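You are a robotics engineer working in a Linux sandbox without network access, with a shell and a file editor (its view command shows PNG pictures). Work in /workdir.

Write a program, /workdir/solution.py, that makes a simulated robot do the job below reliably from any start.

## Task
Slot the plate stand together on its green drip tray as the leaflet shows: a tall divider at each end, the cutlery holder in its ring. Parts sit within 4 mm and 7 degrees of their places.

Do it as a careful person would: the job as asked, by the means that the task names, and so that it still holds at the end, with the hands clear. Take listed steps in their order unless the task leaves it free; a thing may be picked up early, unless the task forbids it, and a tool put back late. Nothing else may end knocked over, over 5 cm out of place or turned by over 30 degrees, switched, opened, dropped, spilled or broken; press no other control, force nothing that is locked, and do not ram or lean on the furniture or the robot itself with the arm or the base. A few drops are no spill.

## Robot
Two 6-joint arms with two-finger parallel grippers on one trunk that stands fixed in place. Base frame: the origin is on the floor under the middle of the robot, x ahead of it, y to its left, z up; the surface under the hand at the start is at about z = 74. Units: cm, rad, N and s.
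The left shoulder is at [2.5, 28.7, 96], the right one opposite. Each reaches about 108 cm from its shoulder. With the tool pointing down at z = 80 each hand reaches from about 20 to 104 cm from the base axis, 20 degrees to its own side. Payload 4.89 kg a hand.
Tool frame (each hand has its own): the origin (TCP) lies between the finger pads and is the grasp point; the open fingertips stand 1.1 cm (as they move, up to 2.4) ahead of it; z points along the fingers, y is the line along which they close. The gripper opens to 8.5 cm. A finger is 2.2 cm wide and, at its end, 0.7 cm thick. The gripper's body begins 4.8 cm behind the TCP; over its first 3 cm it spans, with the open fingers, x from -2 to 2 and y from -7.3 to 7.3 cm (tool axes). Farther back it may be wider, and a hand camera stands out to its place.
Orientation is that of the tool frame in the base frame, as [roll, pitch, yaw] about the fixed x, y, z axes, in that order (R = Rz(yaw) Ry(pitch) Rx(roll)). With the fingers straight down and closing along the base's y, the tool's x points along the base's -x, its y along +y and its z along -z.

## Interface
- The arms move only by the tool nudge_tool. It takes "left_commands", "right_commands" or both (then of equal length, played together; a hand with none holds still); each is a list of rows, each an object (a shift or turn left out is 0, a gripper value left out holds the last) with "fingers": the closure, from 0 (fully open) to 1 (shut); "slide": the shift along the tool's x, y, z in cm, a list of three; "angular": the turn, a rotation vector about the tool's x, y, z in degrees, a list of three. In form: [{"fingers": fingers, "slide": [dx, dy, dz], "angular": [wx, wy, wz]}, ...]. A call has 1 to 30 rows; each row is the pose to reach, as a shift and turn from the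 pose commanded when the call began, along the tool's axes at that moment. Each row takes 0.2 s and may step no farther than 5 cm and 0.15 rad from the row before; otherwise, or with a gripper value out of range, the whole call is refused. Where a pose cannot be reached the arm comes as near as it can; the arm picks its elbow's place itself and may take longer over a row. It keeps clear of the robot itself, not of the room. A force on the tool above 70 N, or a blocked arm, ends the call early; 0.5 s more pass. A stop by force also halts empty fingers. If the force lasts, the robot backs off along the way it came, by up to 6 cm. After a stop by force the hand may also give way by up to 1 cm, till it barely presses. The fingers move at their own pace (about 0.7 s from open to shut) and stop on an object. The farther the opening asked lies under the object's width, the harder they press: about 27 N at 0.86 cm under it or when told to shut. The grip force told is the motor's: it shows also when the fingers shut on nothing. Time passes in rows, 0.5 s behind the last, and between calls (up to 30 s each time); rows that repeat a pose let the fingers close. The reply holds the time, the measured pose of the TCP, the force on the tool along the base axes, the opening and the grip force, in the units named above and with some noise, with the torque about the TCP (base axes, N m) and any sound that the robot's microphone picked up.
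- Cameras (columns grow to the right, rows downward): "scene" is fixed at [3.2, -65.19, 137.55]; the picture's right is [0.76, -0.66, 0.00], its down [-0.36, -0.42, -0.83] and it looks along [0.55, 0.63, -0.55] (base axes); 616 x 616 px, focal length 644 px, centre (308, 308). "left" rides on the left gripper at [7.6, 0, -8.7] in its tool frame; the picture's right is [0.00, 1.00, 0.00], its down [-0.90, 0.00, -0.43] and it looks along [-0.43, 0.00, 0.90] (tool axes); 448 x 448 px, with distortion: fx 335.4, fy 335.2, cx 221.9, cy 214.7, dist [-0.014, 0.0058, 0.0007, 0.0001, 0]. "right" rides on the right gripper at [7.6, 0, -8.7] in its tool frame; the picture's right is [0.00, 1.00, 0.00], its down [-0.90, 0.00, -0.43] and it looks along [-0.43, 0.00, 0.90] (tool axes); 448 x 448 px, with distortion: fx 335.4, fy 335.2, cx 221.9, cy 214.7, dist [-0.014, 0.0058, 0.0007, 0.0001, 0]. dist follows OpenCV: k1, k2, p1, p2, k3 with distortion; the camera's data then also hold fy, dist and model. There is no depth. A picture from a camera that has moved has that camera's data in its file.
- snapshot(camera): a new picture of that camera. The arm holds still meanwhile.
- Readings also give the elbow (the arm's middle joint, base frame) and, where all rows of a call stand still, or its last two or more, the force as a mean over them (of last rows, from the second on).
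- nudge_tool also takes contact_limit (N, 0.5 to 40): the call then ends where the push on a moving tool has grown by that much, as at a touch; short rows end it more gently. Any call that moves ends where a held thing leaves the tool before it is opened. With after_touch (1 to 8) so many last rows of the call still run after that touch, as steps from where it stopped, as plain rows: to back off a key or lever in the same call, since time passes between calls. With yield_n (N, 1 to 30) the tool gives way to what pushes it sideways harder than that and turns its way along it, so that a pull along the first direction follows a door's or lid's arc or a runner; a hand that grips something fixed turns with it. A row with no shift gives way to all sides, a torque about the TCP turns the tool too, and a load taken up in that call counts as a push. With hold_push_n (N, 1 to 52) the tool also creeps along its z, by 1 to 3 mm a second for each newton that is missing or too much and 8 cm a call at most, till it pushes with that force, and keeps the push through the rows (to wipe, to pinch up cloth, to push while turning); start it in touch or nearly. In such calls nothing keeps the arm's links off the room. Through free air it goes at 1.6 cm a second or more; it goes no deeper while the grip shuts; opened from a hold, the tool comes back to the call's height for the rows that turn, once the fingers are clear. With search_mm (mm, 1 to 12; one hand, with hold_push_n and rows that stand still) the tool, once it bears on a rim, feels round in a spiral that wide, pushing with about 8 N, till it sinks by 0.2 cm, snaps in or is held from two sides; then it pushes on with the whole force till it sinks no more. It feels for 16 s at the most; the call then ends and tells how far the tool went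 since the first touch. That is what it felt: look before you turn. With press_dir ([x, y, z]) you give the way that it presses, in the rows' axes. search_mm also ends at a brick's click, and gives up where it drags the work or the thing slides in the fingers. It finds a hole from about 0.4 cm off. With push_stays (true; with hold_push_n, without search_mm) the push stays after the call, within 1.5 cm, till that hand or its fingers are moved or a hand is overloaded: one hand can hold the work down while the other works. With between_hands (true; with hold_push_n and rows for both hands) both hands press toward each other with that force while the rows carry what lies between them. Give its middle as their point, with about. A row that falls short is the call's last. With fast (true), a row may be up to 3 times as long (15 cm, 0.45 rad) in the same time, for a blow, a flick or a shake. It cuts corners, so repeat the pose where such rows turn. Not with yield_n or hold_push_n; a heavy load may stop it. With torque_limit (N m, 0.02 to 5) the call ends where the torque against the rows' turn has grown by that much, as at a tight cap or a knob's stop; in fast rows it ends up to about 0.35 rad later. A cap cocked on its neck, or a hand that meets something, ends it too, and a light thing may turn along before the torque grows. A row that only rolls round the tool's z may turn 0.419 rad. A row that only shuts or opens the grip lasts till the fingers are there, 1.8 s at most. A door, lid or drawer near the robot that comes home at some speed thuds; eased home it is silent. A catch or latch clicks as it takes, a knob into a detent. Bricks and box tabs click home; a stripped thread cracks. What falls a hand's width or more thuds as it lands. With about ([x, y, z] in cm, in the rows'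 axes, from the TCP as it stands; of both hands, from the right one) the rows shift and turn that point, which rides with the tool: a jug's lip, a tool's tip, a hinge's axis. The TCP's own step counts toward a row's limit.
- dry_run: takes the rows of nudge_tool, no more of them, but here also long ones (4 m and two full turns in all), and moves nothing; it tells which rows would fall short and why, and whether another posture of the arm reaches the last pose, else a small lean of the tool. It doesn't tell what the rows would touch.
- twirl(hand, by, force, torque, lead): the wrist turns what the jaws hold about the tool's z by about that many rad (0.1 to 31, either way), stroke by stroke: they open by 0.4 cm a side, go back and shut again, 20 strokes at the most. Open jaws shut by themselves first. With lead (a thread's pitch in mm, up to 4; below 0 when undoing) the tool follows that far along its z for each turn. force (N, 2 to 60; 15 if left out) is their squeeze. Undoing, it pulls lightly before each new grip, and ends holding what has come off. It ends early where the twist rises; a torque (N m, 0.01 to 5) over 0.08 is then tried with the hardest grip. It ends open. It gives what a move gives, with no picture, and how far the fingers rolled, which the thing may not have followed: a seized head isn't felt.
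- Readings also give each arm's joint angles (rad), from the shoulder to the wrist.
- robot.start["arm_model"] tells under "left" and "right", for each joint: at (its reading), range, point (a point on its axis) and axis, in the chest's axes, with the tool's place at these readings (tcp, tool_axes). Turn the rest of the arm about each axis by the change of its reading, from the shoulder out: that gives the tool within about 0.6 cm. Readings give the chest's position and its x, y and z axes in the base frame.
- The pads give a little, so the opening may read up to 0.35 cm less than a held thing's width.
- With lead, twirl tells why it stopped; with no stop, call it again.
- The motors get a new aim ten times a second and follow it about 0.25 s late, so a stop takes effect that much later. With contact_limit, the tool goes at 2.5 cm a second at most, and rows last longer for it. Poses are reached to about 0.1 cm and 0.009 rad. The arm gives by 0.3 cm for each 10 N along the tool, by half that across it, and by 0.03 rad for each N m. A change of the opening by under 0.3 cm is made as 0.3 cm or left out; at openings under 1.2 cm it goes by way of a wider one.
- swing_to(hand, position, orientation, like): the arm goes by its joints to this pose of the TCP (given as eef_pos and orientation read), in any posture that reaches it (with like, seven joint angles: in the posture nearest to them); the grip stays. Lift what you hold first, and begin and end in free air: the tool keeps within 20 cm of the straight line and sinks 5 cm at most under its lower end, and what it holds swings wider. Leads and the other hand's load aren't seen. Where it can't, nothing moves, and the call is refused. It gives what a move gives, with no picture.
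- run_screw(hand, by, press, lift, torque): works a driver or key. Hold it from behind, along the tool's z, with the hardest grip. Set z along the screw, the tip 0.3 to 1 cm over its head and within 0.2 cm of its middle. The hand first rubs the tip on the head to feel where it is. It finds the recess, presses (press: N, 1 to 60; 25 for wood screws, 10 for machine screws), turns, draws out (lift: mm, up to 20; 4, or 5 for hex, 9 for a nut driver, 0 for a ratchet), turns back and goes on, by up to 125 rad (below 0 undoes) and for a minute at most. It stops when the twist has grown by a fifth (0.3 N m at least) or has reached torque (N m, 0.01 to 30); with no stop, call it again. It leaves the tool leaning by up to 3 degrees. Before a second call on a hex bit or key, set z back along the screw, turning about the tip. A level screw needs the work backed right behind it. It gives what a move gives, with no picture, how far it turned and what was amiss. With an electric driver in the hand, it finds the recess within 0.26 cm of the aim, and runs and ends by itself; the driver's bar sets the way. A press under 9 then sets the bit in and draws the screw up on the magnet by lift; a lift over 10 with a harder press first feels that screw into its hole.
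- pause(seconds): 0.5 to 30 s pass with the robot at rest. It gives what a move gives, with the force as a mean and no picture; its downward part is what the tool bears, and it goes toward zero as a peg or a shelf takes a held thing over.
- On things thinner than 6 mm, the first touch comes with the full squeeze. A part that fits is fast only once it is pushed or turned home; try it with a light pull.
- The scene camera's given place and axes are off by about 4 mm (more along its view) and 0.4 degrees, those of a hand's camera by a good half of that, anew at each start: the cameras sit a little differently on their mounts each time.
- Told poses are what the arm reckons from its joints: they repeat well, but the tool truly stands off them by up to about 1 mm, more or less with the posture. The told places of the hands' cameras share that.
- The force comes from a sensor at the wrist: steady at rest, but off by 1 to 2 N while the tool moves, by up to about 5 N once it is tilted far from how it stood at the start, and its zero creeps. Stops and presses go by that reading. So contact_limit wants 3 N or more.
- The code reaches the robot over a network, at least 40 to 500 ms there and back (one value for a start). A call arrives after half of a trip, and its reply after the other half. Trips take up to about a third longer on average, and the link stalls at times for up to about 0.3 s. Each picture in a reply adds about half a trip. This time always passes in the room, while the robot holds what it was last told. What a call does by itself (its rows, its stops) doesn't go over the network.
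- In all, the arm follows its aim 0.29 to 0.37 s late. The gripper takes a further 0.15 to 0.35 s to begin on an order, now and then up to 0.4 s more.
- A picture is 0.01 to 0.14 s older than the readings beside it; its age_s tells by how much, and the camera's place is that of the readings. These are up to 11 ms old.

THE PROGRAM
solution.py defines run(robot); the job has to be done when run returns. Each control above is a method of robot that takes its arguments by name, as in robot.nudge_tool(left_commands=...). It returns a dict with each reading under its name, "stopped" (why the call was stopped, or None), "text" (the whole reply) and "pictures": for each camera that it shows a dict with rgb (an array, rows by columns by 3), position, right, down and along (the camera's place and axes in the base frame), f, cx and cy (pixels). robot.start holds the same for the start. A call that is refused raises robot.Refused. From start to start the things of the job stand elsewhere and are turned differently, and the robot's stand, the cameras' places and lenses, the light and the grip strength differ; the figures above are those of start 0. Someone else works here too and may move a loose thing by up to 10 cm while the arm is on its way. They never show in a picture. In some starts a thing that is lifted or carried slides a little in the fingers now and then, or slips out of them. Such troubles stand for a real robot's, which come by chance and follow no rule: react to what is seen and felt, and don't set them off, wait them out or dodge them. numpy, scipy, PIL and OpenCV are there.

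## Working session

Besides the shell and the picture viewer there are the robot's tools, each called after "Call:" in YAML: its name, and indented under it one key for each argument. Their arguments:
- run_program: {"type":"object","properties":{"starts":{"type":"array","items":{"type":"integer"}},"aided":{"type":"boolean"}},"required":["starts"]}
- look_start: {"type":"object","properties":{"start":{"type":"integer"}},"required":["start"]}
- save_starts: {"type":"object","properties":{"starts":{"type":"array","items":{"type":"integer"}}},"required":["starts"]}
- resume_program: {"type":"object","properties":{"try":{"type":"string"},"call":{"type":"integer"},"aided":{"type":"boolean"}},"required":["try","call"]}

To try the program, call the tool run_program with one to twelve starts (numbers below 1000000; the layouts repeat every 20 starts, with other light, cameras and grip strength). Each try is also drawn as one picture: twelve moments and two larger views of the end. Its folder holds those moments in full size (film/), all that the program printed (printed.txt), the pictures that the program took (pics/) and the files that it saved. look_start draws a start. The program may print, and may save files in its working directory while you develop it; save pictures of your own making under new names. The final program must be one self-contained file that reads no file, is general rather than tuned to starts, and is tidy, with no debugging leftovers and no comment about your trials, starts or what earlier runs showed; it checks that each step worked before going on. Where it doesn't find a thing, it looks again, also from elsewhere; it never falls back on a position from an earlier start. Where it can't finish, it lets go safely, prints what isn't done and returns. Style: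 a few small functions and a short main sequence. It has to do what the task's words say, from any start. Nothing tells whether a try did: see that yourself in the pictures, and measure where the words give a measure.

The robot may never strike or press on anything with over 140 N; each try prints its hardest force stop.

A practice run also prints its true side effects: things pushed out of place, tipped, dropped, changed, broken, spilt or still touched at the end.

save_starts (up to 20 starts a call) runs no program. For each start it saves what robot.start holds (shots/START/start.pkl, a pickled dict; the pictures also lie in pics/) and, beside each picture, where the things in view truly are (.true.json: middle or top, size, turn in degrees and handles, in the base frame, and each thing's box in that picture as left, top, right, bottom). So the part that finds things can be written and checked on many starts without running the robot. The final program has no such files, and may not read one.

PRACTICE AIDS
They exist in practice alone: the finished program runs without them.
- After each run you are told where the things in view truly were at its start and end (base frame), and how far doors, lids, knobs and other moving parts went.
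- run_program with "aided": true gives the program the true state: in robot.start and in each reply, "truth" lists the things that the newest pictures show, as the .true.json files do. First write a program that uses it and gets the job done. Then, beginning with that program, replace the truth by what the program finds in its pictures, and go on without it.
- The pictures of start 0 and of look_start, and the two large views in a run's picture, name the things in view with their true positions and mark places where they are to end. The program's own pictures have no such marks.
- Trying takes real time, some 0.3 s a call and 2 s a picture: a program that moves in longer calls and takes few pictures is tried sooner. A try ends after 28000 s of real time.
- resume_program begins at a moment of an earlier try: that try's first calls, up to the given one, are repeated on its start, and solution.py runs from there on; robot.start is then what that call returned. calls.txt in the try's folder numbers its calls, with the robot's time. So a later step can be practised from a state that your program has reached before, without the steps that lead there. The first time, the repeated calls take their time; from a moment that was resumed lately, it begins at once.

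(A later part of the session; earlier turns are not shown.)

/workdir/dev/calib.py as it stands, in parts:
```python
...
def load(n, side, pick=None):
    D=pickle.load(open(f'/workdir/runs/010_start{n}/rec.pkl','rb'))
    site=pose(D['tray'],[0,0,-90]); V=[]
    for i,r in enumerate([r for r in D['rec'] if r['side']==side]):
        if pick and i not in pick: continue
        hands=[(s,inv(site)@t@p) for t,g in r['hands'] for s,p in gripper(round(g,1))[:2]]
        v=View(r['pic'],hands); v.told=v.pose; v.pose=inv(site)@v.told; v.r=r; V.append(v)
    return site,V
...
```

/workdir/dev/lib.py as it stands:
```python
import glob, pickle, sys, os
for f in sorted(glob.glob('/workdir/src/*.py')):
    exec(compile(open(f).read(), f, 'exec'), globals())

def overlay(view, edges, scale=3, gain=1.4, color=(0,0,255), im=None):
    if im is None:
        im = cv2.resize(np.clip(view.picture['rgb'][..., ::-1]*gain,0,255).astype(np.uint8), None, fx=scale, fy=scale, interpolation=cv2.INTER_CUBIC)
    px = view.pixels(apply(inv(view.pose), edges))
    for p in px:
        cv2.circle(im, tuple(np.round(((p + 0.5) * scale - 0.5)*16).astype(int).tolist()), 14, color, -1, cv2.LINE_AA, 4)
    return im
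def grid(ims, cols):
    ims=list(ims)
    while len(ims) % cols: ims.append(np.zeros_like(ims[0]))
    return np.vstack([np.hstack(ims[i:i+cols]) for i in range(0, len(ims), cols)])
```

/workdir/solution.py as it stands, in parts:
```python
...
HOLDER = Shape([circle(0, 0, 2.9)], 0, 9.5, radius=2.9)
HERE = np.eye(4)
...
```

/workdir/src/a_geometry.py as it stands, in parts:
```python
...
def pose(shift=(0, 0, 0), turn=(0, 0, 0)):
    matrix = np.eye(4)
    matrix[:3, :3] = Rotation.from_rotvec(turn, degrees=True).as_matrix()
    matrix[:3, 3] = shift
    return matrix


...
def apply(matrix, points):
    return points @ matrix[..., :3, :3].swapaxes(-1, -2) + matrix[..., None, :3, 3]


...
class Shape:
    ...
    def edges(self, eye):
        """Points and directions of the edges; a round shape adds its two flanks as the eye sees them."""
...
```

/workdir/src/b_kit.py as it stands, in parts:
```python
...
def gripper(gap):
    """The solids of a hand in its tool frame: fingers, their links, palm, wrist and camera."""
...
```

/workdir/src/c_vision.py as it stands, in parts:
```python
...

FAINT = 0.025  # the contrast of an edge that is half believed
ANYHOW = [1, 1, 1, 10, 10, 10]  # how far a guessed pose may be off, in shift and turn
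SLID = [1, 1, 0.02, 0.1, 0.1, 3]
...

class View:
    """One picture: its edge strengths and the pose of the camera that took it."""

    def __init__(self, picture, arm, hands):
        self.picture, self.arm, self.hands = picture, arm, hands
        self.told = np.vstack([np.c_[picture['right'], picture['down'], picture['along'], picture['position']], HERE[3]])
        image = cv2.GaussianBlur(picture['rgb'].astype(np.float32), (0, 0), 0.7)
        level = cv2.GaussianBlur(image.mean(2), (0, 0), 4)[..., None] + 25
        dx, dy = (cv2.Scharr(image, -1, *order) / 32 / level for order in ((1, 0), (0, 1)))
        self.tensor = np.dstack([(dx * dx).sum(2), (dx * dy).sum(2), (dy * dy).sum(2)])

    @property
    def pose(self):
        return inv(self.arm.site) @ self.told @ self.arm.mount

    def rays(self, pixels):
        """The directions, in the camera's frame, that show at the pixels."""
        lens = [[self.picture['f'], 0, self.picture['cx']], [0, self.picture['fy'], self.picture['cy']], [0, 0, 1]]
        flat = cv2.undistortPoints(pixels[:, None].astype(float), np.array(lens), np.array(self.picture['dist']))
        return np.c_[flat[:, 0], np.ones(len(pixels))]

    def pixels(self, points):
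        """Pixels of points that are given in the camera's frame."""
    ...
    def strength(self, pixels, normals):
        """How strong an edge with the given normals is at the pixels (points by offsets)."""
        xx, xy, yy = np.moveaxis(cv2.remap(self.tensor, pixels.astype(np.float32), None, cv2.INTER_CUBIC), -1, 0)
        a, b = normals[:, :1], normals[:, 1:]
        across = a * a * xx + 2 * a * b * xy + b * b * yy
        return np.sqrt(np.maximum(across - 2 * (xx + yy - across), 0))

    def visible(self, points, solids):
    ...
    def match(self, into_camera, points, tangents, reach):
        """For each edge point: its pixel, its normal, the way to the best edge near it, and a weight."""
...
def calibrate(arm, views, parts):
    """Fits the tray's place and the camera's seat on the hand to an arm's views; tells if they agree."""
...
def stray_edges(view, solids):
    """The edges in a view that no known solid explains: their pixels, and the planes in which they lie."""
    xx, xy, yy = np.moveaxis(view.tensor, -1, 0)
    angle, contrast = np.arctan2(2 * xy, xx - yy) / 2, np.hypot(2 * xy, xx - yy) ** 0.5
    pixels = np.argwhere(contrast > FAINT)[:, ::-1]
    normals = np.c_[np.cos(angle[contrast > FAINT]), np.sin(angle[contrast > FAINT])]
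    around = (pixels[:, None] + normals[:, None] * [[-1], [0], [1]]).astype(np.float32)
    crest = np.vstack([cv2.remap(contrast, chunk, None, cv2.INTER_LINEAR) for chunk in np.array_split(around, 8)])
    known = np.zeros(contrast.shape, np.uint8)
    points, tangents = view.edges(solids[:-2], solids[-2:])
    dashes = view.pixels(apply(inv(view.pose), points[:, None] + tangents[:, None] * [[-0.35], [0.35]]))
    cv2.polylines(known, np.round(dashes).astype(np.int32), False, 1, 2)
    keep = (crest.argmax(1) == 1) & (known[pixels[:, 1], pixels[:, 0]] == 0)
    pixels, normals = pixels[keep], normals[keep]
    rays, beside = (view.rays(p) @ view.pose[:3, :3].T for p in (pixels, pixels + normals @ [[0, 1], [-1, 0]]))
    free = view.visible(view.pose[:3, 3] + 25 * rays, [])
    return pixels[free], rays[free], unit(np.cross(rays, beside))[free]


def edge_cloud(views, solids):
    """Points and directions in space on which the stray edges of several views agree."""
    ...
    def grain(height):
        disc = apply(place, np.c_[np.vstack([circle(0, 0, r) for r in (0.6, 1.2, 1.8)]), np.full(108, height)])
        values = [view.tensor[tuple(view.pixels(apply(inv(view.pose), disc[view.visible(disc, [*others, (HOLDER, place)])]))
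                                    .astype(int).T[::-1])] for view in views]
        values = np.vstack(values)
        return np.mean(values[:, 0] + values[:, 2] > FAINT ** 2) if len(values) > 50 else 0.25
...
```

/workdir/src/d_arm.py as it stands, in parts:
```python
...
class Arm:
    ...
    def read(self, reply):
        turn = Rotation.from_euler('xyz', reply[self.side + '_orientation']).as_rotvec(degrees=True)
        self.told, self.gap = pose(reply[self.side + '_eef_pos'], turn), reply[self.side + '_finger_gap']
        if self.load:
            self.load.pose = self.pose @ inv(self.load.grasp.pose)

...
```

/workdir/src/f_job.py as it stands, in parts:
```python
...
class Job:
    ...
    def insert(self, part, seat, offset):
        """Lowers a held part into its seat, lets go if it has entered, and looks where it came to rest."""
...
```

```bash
def edge_grasps(shape):
    for (x, y, direction, width, opening), flip, lean, depth in product(
            PINCHES[shape] + BY_NOTCH * (shape is not RAIL), (90, -90), (0, *both(15)), (0.4, 0.6, 1.2)):
        if width + 1 < opening or depth < 1:
            tool = pose([x, y, shape.high[2] - depth], [0, 0, direction + flip]) @ pose(turn=[0, 180 + lean, 0])
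            cost = 5 - depth + 0.15 * norm(shape.middle - [x, y, 0]) + 0.05 * abs(lean) + 0.3 / (opening - width)
            yield Grasp(tool @ pose([0, 0, -fingertip(width)]), width, opening, cost)


@lru_cache(None)
def grasps(shape):
    if shape is not HOLDER:
        return [*face_grasps(shape), *edge_grasps(shape)]
    return [Grasp(pose([0, 0, height], [0, 180 + lean, 0]), 5.8, WIDE_OPEN, 0.2 * abs(height - 4.5))
            for height in (2.5, 4.5, 6.5, 7.5) for lean in range(-165, 181, 15)]


def tool_poses(arm, shape, grasp, places):
    """The tool poses at which the grasp holds the part in any of the (pose, cost) places, cheapest first."""
    tools = (np.array([place for place, _ in places])[:, None] @ symmetries(shape) @ grasp.pose).reshape(-1, 4, 4)
    costs = arm.strain(tools) + np.repeat([cost for _, cost in places], len(symmetries(shape)))
    return [(costs[i], tools[i]) for i in np.argsort(costs) if costs[i] < np.inf]


def has_room(tool, gap, solids, extra=0):
    points, needs = hand_points(gap)
    return all((clearance(apply(tool, points), [solid], 1.5 + extra) >= needs + extra).all() for solid in solids)


def first_free(options, gap, solids):
    return next(((cost, tool) for cost, tool in options if has_room(tool, gap, solids)), (np.inf, None))


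def backed(tool, distance):
    return tool @ pose([0, 0, -distance])


def plan(shape, start, places, arms, solids, in_the_way=()):
    """The best arm and tool pose to take a part at start so that it can be brought to one of the places."""
    options = []
    for arm, grasp in product(arms, grasps(shape)):
        picks = tool_poses(arm, shape, grasp, [(start, 0)])
        drops = picks and tool_poses(arm, shape, grasp, places)
        if drops:
            options.append((grasp.cost + picks[0][0] + drops[0][0], arm, grasp, picks, drops))
    best, choice = np.inf, None
    for bound, arm, grasp, picks, drops in sorted(options, key=lambda option: option[0]):
        if bound >= best:
            break
        pick_cost, pick = first_free(picks, grasp.opening, [(shape, start), *in_the_way, *solids])
        drop_cost, drop = first_free(drops if pick is not None else [], grasp.opening, solids)
        cost = grasp.cost + pick_cost + drop_cost
        if cost < best and arm.reaches([backed(pick, 7), pick, raised(pick, 12), raised(drop, 10), drop]):
            best, choice = cost, (arm, grasp._replace(pose=inv(start) @ pick))
    return choice


def seat_places(shape, seat):
    """A seat, and the heights from which a part slides home in it where the hand has no room to follow."""
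    return [(raised(seat, rise), 0.3 * rise) for rise in np.arange(0, SEAT_DEPTH[shape] - 0.75, 0.4)]


def meeting_places(shape):
    """Poses in free air in which one hand can pass a part to the other."""
    upright = [pose(turn=[0, 0, 0])] if shape is HOLDER else [standing(0, 0, 0, 90), standing(0, 0, 0, 0)]
    return [(pose([0, -10, 22], [0, lean, 0]) @ base @ pose(-shape.middle), 0)
            for lean in (*both(45), *both(70), *both(90), *both(20)) for base in upright]


def sweep(start, goal, spacing):
    way = inv(start) @ goal
    shift, turn = way[:3, 3], turn_of(way)
    count = int((norm(shift) + 0.2 * norm(turn)) / spacing) + 2
    return np.array([start @ pose(shift * share, turn * share) for share in np.linspace(0, 1, count)])


def route(start, goal, body, solids):
    """The lowest way up, across and down on which the body (points in the tool frame) stays clear."""
    for height in np.arange(min(start[2, 3], goal[2, 3]), 60, 0.8):
        ends = [raised(end, max(height - end[2, 3], 0)) for end in (start, goal)]
        if all(clearance(apply(tool, body), solids, 1.7).min() > 1.6 for tool in sweep(*ends, 2)):
            return ends
    raise Trouble('no clear way was found')


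EOF
cat > src/f_job.py <<'EOF'
# ---------------------------------------------------------------- the job


class Job:
    def __init__(self, robot):
        self.arms = self.left, self.right = Arm(robot, 'left'), Arm(robot, 'right')
        self.left.other, self.right.other = self.right, self.left
        self.parts = []

    def placed(self, without=None):
        return [(part.shape, part.pose) for part in self.parts if part is not without and not part.doubtful]

    def scenery(self, without=None):
        return self.placed(without) + LANDMARKS + FIXTURES

    def obstacles(self, without=None):
        return self.scenery(without) + [LEAFLET_SPACE]

    # Getting about

    def travel(self, arm, goal, gap=None, descend=True):
        """Takes a hand and its load to the goal, or over it, clear of everything known."""
        body = hand_points(round(min(arm.gap, WIDE_OPEN), 1))[0][::3]
        if arm.load:
            body = np.vstack([body, apply(inv(arm.load.grasp.pose), arm.load.shape.rims)])
        elif gap is not None:
            body = np.vstack([body, hand_points(gap)[0][::3]])
        unknown = [(BOARD, pose([0, 0, 15]))] * any(part.doubtful for part in self.parts)
        up, over = route(arm.pose, goal, body, self.obstacles(arm.load) + arm.other.solids() + unknown)
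        for stop, opening in ((up, None), (over, gap), (goal if descend else over, gap)):
            if apart(arm.pose, stop) > (0.1, 0) or apart(arm.pose, stop)[1] > 1 or (opening and abs(arm.gap - opening) > 0.3):
                arm.go(stop, gap=opening, step=2.5 if arm.load else 4)

    def park(self, arm):
        tray = arm.site[:3, 3]
        self.travel(arm, inv(arm.site) @ pose([48, tray[1] + 48 * arm.sign, 106], [0, 180, 0]), WIDE_OPEN)

    def aim_camera(self, arm, target, heading, slant, distance):
        """Points a hand camera at the target, if it can; the heading counts from straight ahead, inward."""
        camera = pose(apply(arm.site, np.array([target]))[0], [0, 0, -arm.sign * heading]) @ pose(turn=[0, 180 - slant, 0])
        tool = inv(arm.site) @ camera @ pose([0, -3, -distance], [0, 0, 90]) @ pose([3, 3, 0]) @ pose([0, 0, 0]) @ inv(CAMERA)
        tool = inv(arm.site) @ camera @ pose([-3, 0, -distance], [0, 0, 90]) @ inv(CAMERA)
        if apart(arm.pose, tool) < (0.2, 0):
            return True
        if arm.strain(tool) < np.inf and has_room(tool, WIDE_OPEN, self.obstacles() + arm.other.solids(), 2) \
                and arm.reaches([tool]):
            self.travel(arm, tool, WIDE_OPEN)
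            return True
        return False

    def views_of(self, arm, target, count, distance=38):
        """Pictures of the target from several sides."""
        self.park(arm.other)
        views = []
        for heading, slant in ((-60, 35), (-10, 48), (0, 12), (40, 48), (100, 32), (60, 25), (15, 32), (-30, 52), (70, 52)):
            if len(views) < count and self.aim_camera(arm, target, heading, slant, distance):
                views.append(arm.look())
        return views

    def watch(self, arm, target):
        """Sets a free hand to look at what the other is doing."""
        if not any(self.aim_camera(arm, target, heading, slant, distance)
                   for distance in (36, 44) for heading, slant in ((55, 50), (35, 55), (75, 50), (55, 65))):
            raise Trouble(f'the {arm.side} camera found no place to watch from')

    def nearer_arm(self, target):
        return min(self.arms, key=lambda arm: norm(apply(arm.site, np.array([target]))[0] - arm.shoulder))

    # Finding things

    def find_tray(self):
        for arm, side, ahead in [(self.right, y, x) for x in (52, 66) for y in (-8, -25, 8)] + [(self.left, 25, 58)]:
            for hand in self.arms:
                hand.site = pose([0, 0, BOARD_HEIGHT])
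                hand.go(raised(hand.pose, max(30 - hand.pose[2, 3], 0)), gap=WIDE_OPEN)
            arm.other.go(pose([48, 50 * arm.other.sign, 32], [0, 180, 0]))
            arm.go(pose([ahead, side, 42], [0, 180, 0]))
            site = green_tray(arm.look())
            if site is not None:
                return site
        raise Trouble('the green tray was not found')

    def survey(self):
        """Finds the tray, sets both cameras right on it, and checks the racks."""
        site = self.find_tray()
        self.parts = self.parts or [Part(shape, place) for shape, place in RACKS] + [Part(HOLDER, pose([26, -12, 0]), True)]
        views = []
        for arm in self.arms:
            arm.site = site
        for arm in self.arms[::-1]:
            middle = apply(inv(site), site[None, :3, 3] + [-5, 16 * arm.sign, 2])[0]
            own = self.views_of(arm, middle, 5, 40)
            if len(own) < 3 or not calibrate(arm, own, self.placed()):
                raise Trouble(f'the {arm.side} camera could not make out the tray')
            site = arm.other.site = arm.site if not views else arm.other.site
            views += own
        for part in self.parts:
            others = self.scenery(part)
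            self.note(part, detect(HOLDER, [], views[:5], others) if part.doubtful and part.shape is HOLDER
                      else best_of([refine(part.shape, part.pose, views, others, SLID)]))

    def note(self, part, place):
        part.doubtful = place is None
        part.pose = part.pose if place is None else place

    def search(self, part):
        """Looks for a part from all sides: where it was last known, then all over the board."""
        last = apply(part.pose, part.shape.middle[None])[0] * [1, 1, 0]
        guesses = [place for shape, place in RACKS + SEATS if shape is part.shape and norm(place[:2, 3] - last[:2]) < 2]
        spots = sorted(([x, y, 0] for x in (-34, -12, 12, 34) for y in (-14, 6)), key=lambda spot: norm(spot - last))
        for spot in np.array([last, *spots]) + [0, 0, 4]:
            arm = self.nearer_arm(spot)
            views = self.views_of(arm, spot, 6)
            if support(views, [view.edges(LANDMARKS, self.scenery()) for view in views])[0] < 0.35:
                return self.survey()
            self.note(part, detect(part.shape, guesses, views, self.scenery()))
            if not part.doubtful:
                return
        raise Trouble(f'a {NAMES[part.shape]} was not found')

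    def check_grasp(self, part):
        """Measures with both cameras how the part really lies in the fingers."""
        arm = part.arm
        self.watch(arm.other, apply(part.pose, part.shape.middle[None])[0])
        views = [arm.look(), arm.other.look()]
        slips = [arm.pose @ pose([0, 0, slide], [0, turn, 0]) @ inv(arm.pose) for slide in (0, 1) for turn in (0, *both(14))]
        place = best_of(refine(part.shape, slip @ part.pose, views, self.scenery(part), IN_HAND, arm.pose) for slip in slips)
        if place is not None:
            part.pose, part.grasp = place, part.grasp._replace(pose=inv(place) @ arm.pose)

    # Handling parts

    def take(self, part, arm, grasp):
        """Grips a part where it lies or from the other hand, after a last look at it."""
        giver = part.arm
        if not giver:
            self.park(arm.other)
        self.travel(arm, backed(part.pose @ grasp.pose, 7.5), grasp.opening)
        if not giver:
            seen = best_of([refine(part.shape, part.pose, [arm.look()], self.scenery(part), SLID)])
            still = seen is not None and alike(part.shape, part.pose, seen, 0.4, 3)
            self.note(part, seen if still else None)
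            if not still:
                raise Trouble(f'the {NAMES[part.shape]} is not where it was')
        tool = part.pose @ grasp.pose
        arm.settle(backed(tool, 7.5))
        reached = arm.move(tool, step=0.5, contact_limit=6)
        if reached:
            arm.settle(tool)
        if not (reached and arm.grip(0) and abs(arm.gap - grasp.width) < 0.4):
            part.doubtful = not giver
            self.withdraw(arm, grasp)
            raise Trouble(f'the {NAMES[part.shape]} could not be gripped')
        passed, arm.load, part.arm, part.grasp = part.grasp, part, arm, grasp
        if giver:
            giver.load = None
            self.withdraw(giver, passed)
            self.park(giver)

    def withdraw(self, arm, grasp):
        arm.grip(grasp.opening)
        arm.go(backed(arm.pose, 7.5), step=1.5)

    def lift(self, part):
        """Draws a gripped part out of what it rests in, along the freest line."""
        arm, solids = part.arm, self.scenery(part)
        body = np.vstack([apply(part.pose, part.shape.rims), apply(arm.pose, hand_points(round(arm.gap, 1))[0])])
        normal = part.pose[:3, 2]
        ways = unit(np.array([[0, 0, 1], [0, 0, 1.01] - normal * normal[2], -arm.pose[:3, 2]]))
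        way = max(ways, key=lambda way: clearance(body + way * np.arange(1, 6)[:, None, None], solids, 0.3).min() + 0.3 * way[2])
        arm.go(pose(4 * way) @ arm.pose, step=0.5, contact_limit=15)

    def destination(self, part, places):
        """The best tool pose at which the hand, holding the part as it does, has it in one of the places."""
        options = tool_poses(part.arm, part.shape, part.grasp, places)
        return first_free(options, part.grasp.opening, self.obstacles(part))[1]

    def hand_over(self, part, seat):
        """Passes a part to the other hand, in a grasp that suits its seat."""
        giver, solids, places = part.arm, self.obstacles(part), seat_places(part.shape, seat)
        def taking(tool):
            return plan(part.shape, tool @ inv(part.grasp.pose), places, [giver.other], solids, giver.solids(tool))
        self.park(giver.other)
        for _, tool in tool_poses(giver, part.shape, part.grasp, meeting_places(part.shape))[:12]:
            if has_room(tool, part.grasp.opening, solids, 2) and giver.reaches([tool]) and taking(tool):
                self.travel(giver, tool)
                self.check_grasp(part)
                choice = taking(giver.pose)
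                if choice:
                    return self.take(part, *choice)
        raise Trouble(f'the {NAMES[part.shape]} could not be passed to the other hand')

    def insert(self, part, seat, offset):
        """Lowers a held part into its seat, lets go if it has entered, and looks where it came to rest."""
        arm, depth, places = part.arm, SEAT_DEPTH[part.shape], seat_places(part.shape, pose(offset) @ seat)
        self.travel(arm, raised(self.destination(part, places), depth + 2), descend=False)
        self.check_grasp(part)
        tool = self.destination(part, places)
        if tool is None:
            raise Trouble(f'the {NAMES[part.shape]} has turned in the fingers')
        rise = (tool @ inv(part.grasp.pose))[2, 3] - seat[2, 3]
        over = raised(tool, depth + 1.6 - rise)
        self.travel(arm, over)
        arm.settle(over)
        arm.move(raised(tool, -0.2 * (rise < 0.1)), step=0.35, contact_limit=5)
        if part.pose[2, 3] - seat[2, 3] > depth - 0.5:
            arm.go(over, step=1)
            raise Trouble(f'the {NAMES[part.shape]} did not enter its seat')
        self.withdraw(arm, arm.unload().grasp)
        self.watch(arm.other, seat[:3, 3] + [0, 0, 4])
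        views = [arm.look(), arm.other.look()]
        self.note(part, best_of(refine(part.shape, guess, views, self.scenery(part), ANYHOW) for guess in (seat, part.pose)))

    def seated(self, part, seats=SEATS):
        return not part.doubtful and not part.arm and any(
            shape is part.shape and alike(shape, seat, part.pose, 0.35, 5) for shape, seat in seats)

    def next_part(self, shape):
        """The part to go on with: one in hand, else one that has strayed, else the next in its rack."""
        loose = [part for part in self.parts if part.shape is shape and not self.seated(part)]
        return min(loose, key=lambda part: (not part.arm, self.seated(part, RACKS)))

    def install(self, shape, seat):
        """Fills one seat, trying again after slips and misses; tells whether it is filled."""
        for offset in [(0, 0, 0)] * 3 + [(0.15, 0.1, 0), (-0.15, -0.1, 0), (0, 0, 0), (0.1, -0.15, 0), (-0.1, 0.15, 0)] * 2:
            try:
                for part in self.parts:
                    if part.doubtful:
                        self.search(part)
                if any(self.seated(part, [(shape, seat)]) for part in self.parts):
                    return True
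                part, places = self.next_part(shape), seat_places(shape, seat)
                if not part.arm:
                    choice = plan(shape, part.pose, places, self.arms, self.obstacles(part)) \
                        or plan(shape, part.pose, meeting_places(shape), self.arms, self.obstacles(part))
                    if not choice:
                        return False
                    self.take(part, *choice)
                    self.lift(part)
                if self.destination(part, places) is None:
                    self.hand_over(part, seat)
                self.insert(part, seat, offset)
            except Trouble as trouble:
                print(f'{trouble}; trying again')
        return False


def run(robot):
    job = Job(robot)
    job.survey()
    for shape, seat in SEATS:
        if not job.install(shape, seat):
            print('Not done:', NAMES[shape])
            break
    for arm in job.arms:
        job.park(arm)
EOF
sed -i '/pose(\[0, -3, -distance\]/d' src/f_job.py
cat > /tmp/a.py <<'EOF'
import sys,time; sys.path.insert(0,'dev')
from lib import *
np.set_printoptions(precision=2,suppress=True,linewidth=200)
class A: pass
for n in (0,2,6,13):
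    D=pickle.load(open(f'/workdir/runs/010_start{n}/rec.pkl','rb')); true=pose(D['tray'],[0,0,-90])
    for side in ('left','right'):
        arm=A(); arm.site=true; arm.mount=HERE
        V=[View(r['pic'],arm,[(s,inv(true)@t@p) for t,g in r['hands'] for s,p in gripper(min(8.5,round(g,1)))[:2]]) for r in D['rec'] if r['side']==side]
        s=green_tray(V[0])
        print(n,side,None if s is None else ((inv(true)@s)[:3,3],turn_of(inv(true)@s)))
        arm.site=s if s is not None else true@pose([.5,-.5,0],[0,0,1])
        t=time.time(); ok=calibrate(arm,[V[i] for i in (2,3,4,5,6)],RACKS)
        print('   ',ok,(inv(true)@arm.site)[:3,3],turn_of(inv(true)@arm.site),arm.mount[:3,3],turn_of(arm.mount),round(time.time()-t,1))
        if side=='right':
            t=time.time(); W=V[4:]; sol=RACKS+LANDMARKS+FIXTURES
            pts,d=edge_cloud(W,sol); t1=time.time()
            p=detect(HOLDER,[],W,sol)
            print('   cloud',len(pts),round(t1-t,1),round(time.time()-t1,1),None if p is None else ((arm.site@p)[:3,3],p[:3,2]),[x['centre'] for r in D['rec'] for x in r['truth'] if x['name']=='cutlery holder'][0])
EOF
python /tmp/a.py
```

```text
0 left (array([ 0.3 , -0.42,  0.  ]), array([0. , 0. , 0.1]))
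    True [ 0.11 -0.02 -0.08] [0.   0.01 0.22] [0.06 0.13 0.01] [-0.15  0.18 -0.27] 0.6
0 right (array([-0.38, -0.16,  0.  ]), array([ 0.  ,  0.  , -0.23]))
    True [-0.08 -0.09 -0.13] [ 0.01  0.   -0.07] [-0.27 -0.07 -0.02] [-0.   -0.02 -0.06] 0.6
   cloud 15686 4.0 5.0 None [44.5, -34.9, 79.9]
2 left (array([-0.22,  0.11,  0.  ]), array([0.  , 0.  , 0.01]))
    True [-0.06  0.01 -0.12] [-0.01  0.02 -0.12] [-0.01 -0.19  0.11] [-0.04 -0.01  0.03] 0.7
2 right (array([ 0.09, -0.53,  0.  ]), array([ 0.  ,  0.  , -0.05]))
    True [ 0.18 -0.08 -0.16] [-0.02  0.01 -0.  ] [ 0.23  0.15 -0.01] [-0.13 -0.26 -0.14] 0.6
   cloud 15638 4.0 5.2 (array([ 62.5 , -40.66,  75.06]), array([ 0., -0.,  1.])) [62.6, -40.5, 79.9]
6 left (array([ 0.36, -0.51,  0.  ]), array([0.  , 0.  , 0.15]))
    True [ 0.05 -0.11 -0.04] [-0.01 -0.02 -0.07] [0.11 0.24 0.59] [-0.13  0.2   0.03] 0.7
6 right (array([ 0.25, -0.01,  0.  ]), array([ 0.  ,  0.  , -0.03]))
    True [-0.03  0.09 -0.17] [ 0.01 -0.01 -0.07] [ 0.23 -0.04 -0.84] [-0.02  0.05  0.12] 0.6
   cloud 15593 4.1 5.0 None [42.1, -27.7, 79.9]
13 left (array([-0.05, -0.4 ,  0.  ]), array([0.  , 0.  , 0.19]))
    True [ 0.06 -0.07 -0.08] [-0.02  0.01 -0.16] [-0.04  0.   -0.03] [-0.14 -0.    0.12] 0.6
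13 right (array([ 0.17, -0.33,  0.  ]), array([0.  , 0.  , 0.05]))
    True [ 0.02 -0.23 -0.14] [-0.02  0.   -0.03] [ 0.17 -0.   -0.23] [ 0.09 -0.05 -0.09] 0.6
   cloud 27661 7.2 8.2 (array([ 57.28, -24.34,  75.1 ]), array([-0., -0.,  1.])) [57.5, -24.3, 79.9]
```

```bash
cd /workdir; cat > /tmp/a.py <<'EOF'
import sys,time; sys.path.insert(0,'dev')
from lib import *
class A: pass
ims=[]
for n in (0,13):
    D=pickle.load(open(f'/workdir/runs/010_start{n}/rec.pkl','rb')); true=pose(D['tray'],[0,0,-90])
    arm=A(); arm.site=true; arm.mount=HERE
    V=[View(r['pic'],arm,[(s,inv(true)@t@p) for t,g in r['hands'] for s,p in gripper(min(8.5,round(g,1)))[:2]]) for r in D['rec'] if r['side']=='right']
    calibrate(arm,[V[i] for i in (2,3,4,5,6)],RACKS)
    W=V[4:]; sol=RACKS+LANDMARKS+FIXTURES
    for v in (W[0],W[3]):
        px,_,_=stray_edges(v,sol); im=v.picture['rgb'][...,::-1].copy(); im[px[:,1],px[:,0]]=(0,0,255); ims.append(im)
    pts,d=edge_cloud(W,sol)
    im=np.zeros((448,448,3),np.uint8)
    c=cv2.applyColorMap(((pts[:,2]+1.2)*14).astype(np.uint8)[:,None],cv2.COLORMAP_JET)[:,0]
    q=((pts[:,:2]+[20,35])*5.5).astype(int).clip(0,447); im[q[:,1],q[:,0]]=c; ims.append(im)
cv2.imwrite('m0.png',grid(ims,3))
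EOF
python /tmp/a.py
```

```text
(no output)
```

View /workdir/m0.png

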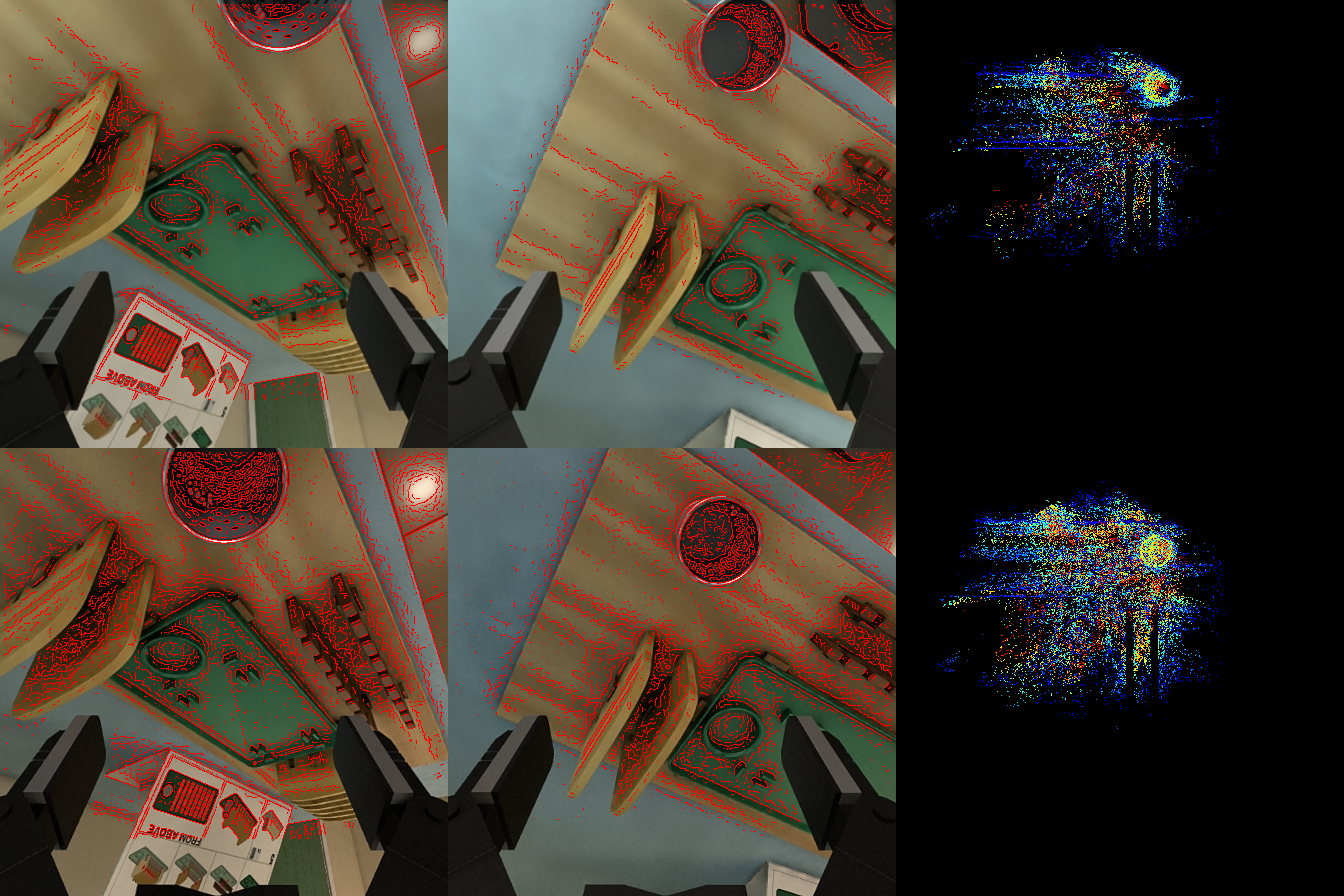

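```bash
cd /workdir; cat > /tmp/a.py <<'EOF'
import sys,time; sys.path.insert(0,'dev')
from lib import *
np.set_printoptions(precision=2,suppress=True,linewidth=200)
class A: pass
sets=[]
for n in (0,2,6,13):
  for side in ('left','right'):
    D=pickle.load(open(f'/workdir/runs/010_start{n}/rec.pkl','rb')); true=pose(D['tray'],[0,0,-90])
    arm=A(); arm.site=true; arm.mount=HERE
    V=[View(r['pic'],arm,[(s,inv(true)@t@p) for t,g in r['hands'] for s,p in gripper(min(8.5,round(g,1)))[:2]]) for r in D['rec'] if r['side']==side]
    calibrate(arm,V[1:7],RACKS); sets.append(V[-3:])
rng=np.random.default_rng(0)
def tens(rgb,s1,s2,power,off,chroma):
    im=rgb.astype(np.float32)
    level=(cv2.GaussianBlur(im.mean(2),(0,0),4)[...,None]+off)**power
    b=cv2.GaussianBlur(im,(0,0),s1)-(cv2.GaussianBlur(im,(0,0),s2) if s2 else 0)
    m=b.mean(2,keepdims=True); b=m+(b-m)*chroma
    dx,dy=(cv2.Scharr(b,-1,*o)/32/level for o in ((1,0),(0,1)))
    return np.dstack([(dx*dx).sum(2),(dx*dy).sum(2),(dy*dy).sum(2)])
pre=[]
for V in sets:
    for v in V:
        e=v.edges(RACKS[2:],RACKS[:2]+LANDMARKS+FIXTURES)
        # decoys: points on the board and tray, away from modelled edges
        P=np.c_[rng.uniform(-38,38,6000),rng.uniform(-21,13,6000),np.zeros(6000)+.01]; a=rng.uniform(0,np.pi,6000)*(rng.random(6000)<.7); T=np.c_[np.cos(a),np.sin(a),0*a]
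        ok=v.visible(P,RACKS+[(HOLDER,HERE)]); P,T=P[ok],T[ok]
        from scipy.spatial import cKDTree
        allp=v.pixels(apply(inv(v.pose),v.edges(RACKS+LANDMARKS+FIXTURES[:3],[])[0]))
        ok=cKDTree(allp).query(v.pixels(apply(inv(v.pose),P)))[0]>6
        pre.append((v,e,(P[ok],T[ok])))
def peak(v,pts,tan):
    px,nr,way,w,size=v.match(inv(v.pose),pts,tan,1)
    return v.strength(px[:,None]+np.arange(-1,1.1,.5)[:,None]*nr[:,None],nr).max(1)[size>.5]
for args in [(.7,0,1,25,1),(.7,2.5,1,25,1),(1,2.5,1,25,1),(1,2,1,25,1),(1.2,2.5,1,25,1),(1,2.5,.5,25,1),(1,2.5,0,25,1),(1,2.5,.5,25,2),(1,2.5,.5,25,.5),(1,4,.5,25,1),(1.3,2,.5,25,1),(.7,1.5,.5,25,1)]:
    R=[];TH=[]
    for i in range(0,len(pre),3):
        a=[];b=[];med=[]
        for v,e,d in pre[i:i+3]:
            v.tensor=tens(v.picture['rgb'],*args); a+=[peak(v,*e)]; b+=[peak(v,*d)]; med.append(np.quantile(v.tensor[...,0]+v.tensor[...,2],.25)**.5)
        a,b=np.concatenate(a),np.concatenate(b); th=np.quantile(b,.93); R.append((a>th).mean()); TH.append(th/np.mean(med))
    print(args,np.array(R),round(np.mean(R),3),np.array(TH).round(1))
EOF
python /tmp/a.py
```

```text
(0.7, 0, 1, 25, 1) [0.96 0.93 0.96 0.9  0.95 0.93 0.95 0.92] 0.938 [3.2 4.9 2.5 6.5 2.7 4.8 2.5 5.2]
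(0.7, 2.5, 1, 25, 1) [0.97 0.98 0.96 0.91 0.97 0.96 0.96 0.92] 0.954 [2.  3.4 1.8 6.5 2.  3.3 1.9 4.4]
(1, 2.5, 1, 25, 1) [0.97 0.97 0.96 0.91 0.96 0.95 0.97 0.92] 0.951 [2.2 3.8 1.9 6.7 2.  3.6 1.9 4.4]
(1, 2, 1, 25, 1) [0.97 0.97 0.96 0.9  0.97 0.96 0.96 0.93] 0.953 [2.  3.6 1.9 7.  2.  3.4 1.9 4.3]
(1.2, 2.5, 1, 25, 1) [0.97 0.97 0.96 0.91 0.96 0.94 0.97 0.92] 0.948 [2.3 4.1 1.9 6.8 2.  4.  1.9 4.7]
(1, 2.5, 0.5, 25, 1) [0.97 0.97 0.96 0.91 0.96 0.95 0.97 0.91] 0.949 [2.  3.5 1.8 6.  1.9 3.4 1.8 3.9]
(1, 2.5, 0, 25, 1) [0.97 0.96 0.95 0.9  0.96 0.94 0.96 0.91] 0.943 [2.  3.3 1.8 5.6 1.8 3.3 1.8 3.6]
(1, 2.5, 0.5, 25, 2) [0.97 0.97 0.96 0.93 0.97 0.95 0.97 0.93] 0.956 [1.7 3.  1.4 5.3 1.5 2.8 1.4 3.4]
(1, 2.5, 0.5, 25, 0.5) [0.97 0.95 0.95 0.9  0.96 0.94 0.96 0.9 ] 0.943 [2.2 3.7 1.9 6.5 2.1 3.7 1.9 4.4]
(1, 4, 0.5, 25, 1) [0.97 0.95 0.96 0.9  0.96 0.94 0.97 0.91] 0.945 [2.5 4.4 1.8 6.4 1.9 3.9 1.9 4.4]
(1.3, 2, 0.5, 25, 1) [0.97 0.96 0.96 0.9  0.96 0.95 0.96 0.92] 0.947 [2.  3.6 1.8 6.7 1.9 3.4 1.8 3.9]
(0.7, 1.5, 0.5, 25, 1) [0.97 0.97 0.94 0.9  0.96 0.96 0.96 0.91] 0.947 [1.8 2.6 1.7 5.6 1.8 2.8 1.8 3.5]
```

```bash
cd /workdir; python - <<'EOF'
s=open('/workdir/src/c_vision.py').read()
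a=s.index("        image = cv2.GaussianBlur(picture['rgb']"); b=s.index("    @property\n    def pose")
s=s[:a]+"        self.tensor = edge_tensor(picture['rgb'].astype(np.float32))\n\n"+s[b:]
s=s.replace('''class View:''','''def edge_tensor(image):
    """Each pixel's structure tensor (xx, xy, yy), without soft shadows and in units of the picture's grain."""
    grey = image.mean(2, keepdims=True)
    def tensor(blur):
        dx, dy = (cv2.Scharr(cv2.GaussianBlur(2 * image - grey, (0, 0), blur), -1, *order) for order in ((1, 0), (0, 1)))
        return np.dstack([(dx * dx).sum(2), (dx * dy).sum(2), (dy * dy).sum(2)])
    fine, soft = tensor(0.9), tensor(2.5)
    sharpness = 1 - np.sqrt((soft[..., 0] + soft[..., 2]) / (fine[..., 0] + fine[..., 2] + 1e-3))
    fine *= (sharpness.clip(min=0) ** 2 / (cv2.GaussianBlur(grey, (0, 0), 4) + 25))[..., None]
    return fine / max(np.median(fine[..., 0] + fine[..., 2]), GRAIN)


class View:''').replace("FAINT = 0.025  # the contrast of an edge that is half believed","GRAIN = 1.0\nFAINT = 2.0  # the contrast, in grains, of an edge that is half believed")
s=s.replace("np.argwhere(contrast > FAINT)","np.argwhere(contrast > CLEAR)").replace("angle[contrast > FAINT]","angle[contrast > CLEAR]").replace("ANYHOW = ","CLEAR = 3.0\nANYHOW = ")
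open('/workdir/src/c_vision.py','w').write(s)
EOF
cat > /tmp/b.py <<'EOF'
exec(open('/tmp/a.py').read().split('for args in')[0])
import lib
for i in range(0,len(pre),3):
    a=[];b=[];g=[]
    for v,e,d in pre[i:i+3]:
        a+=[peak(v,*e)]; b+=[peak(v,*d)]
        lib.GRAIN=1e3; t=lib.edge_tensor(v.picture['rgb'].astype(np.float32)); g.append(np.median(t[...,0]+t[...,2])*1e3); lib.GRAIN=1
    a,b=np.concatenate(a),np.concatenate(b)
    print(np.quantile(a,[.05,.1,.25,.5,.75]),np.quantile(b,[.5,.75,.9,.95]),np.array(g), sets[i//3][0].arm.mount[:3,3])
ims=[]
for k in (1,2,7):
    for v in sets[k][:2]:
        px,_,_=stray_edges(v,RACKS[:6]+LANDMARKS+FIXTURES); im=v.picture['rgb'][...,::-1].copy(); im[px[:,1],px[:,0]]=(0,0,255); ims.append(im)
cv2.imwrite('m0.png',grid(ims,3))
EOF
python /tmp/b.py
```

```text
[ 3.82  8.52 22.73 40.69 66.37] [0.45 1.07 1.88 2.52] [1.02 1.02 1.39] [0.09 0.18 0.02]
[ 4.09  8.46 19.58 36.47 50.87] [0.41 1.08 2.38 4.22] [0.6  0.89 0.93] [-0.25 -0.07 -0.  ]
[ 1.62  4.32  9.67 19.19 29.26] [0.41 0.89 1.52 1.92] [4.09 4.55 4.78] [-0.04 -0.16  0.1 ]
[ 1.79  6.33 18.05 30.8  44.34] [ 0.39  1.15  2.91 10.66] [0.59 0.7  0.78] [0.18 0.16 0.01]
[ 1.46  4.58 11.82 22.44 33.13] [0.4  0.95 1.56 1.99] [5.11 5.18 5.63] [0.09 0.26 0.59]
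[ 2.17  8.76 19.97 32.65 47.67] [0.46 1.22 2.61 5.87] [0.95 1.13 1.38] [ 0.23 -0.04 -0.83]
[ 1.49  4.63 10.87 21.83 33.94] [0.39 0.92 1.47 1.86] [4.7  4.91 5.59] [-0.06  0.03 -0.03]
[ 1.73  4.39 11.24 18.9  28.73] [0.44 1.09 2.29 6.86] [3.24 3.66 3.85] [ 0.14  0.01 -0.23]
```

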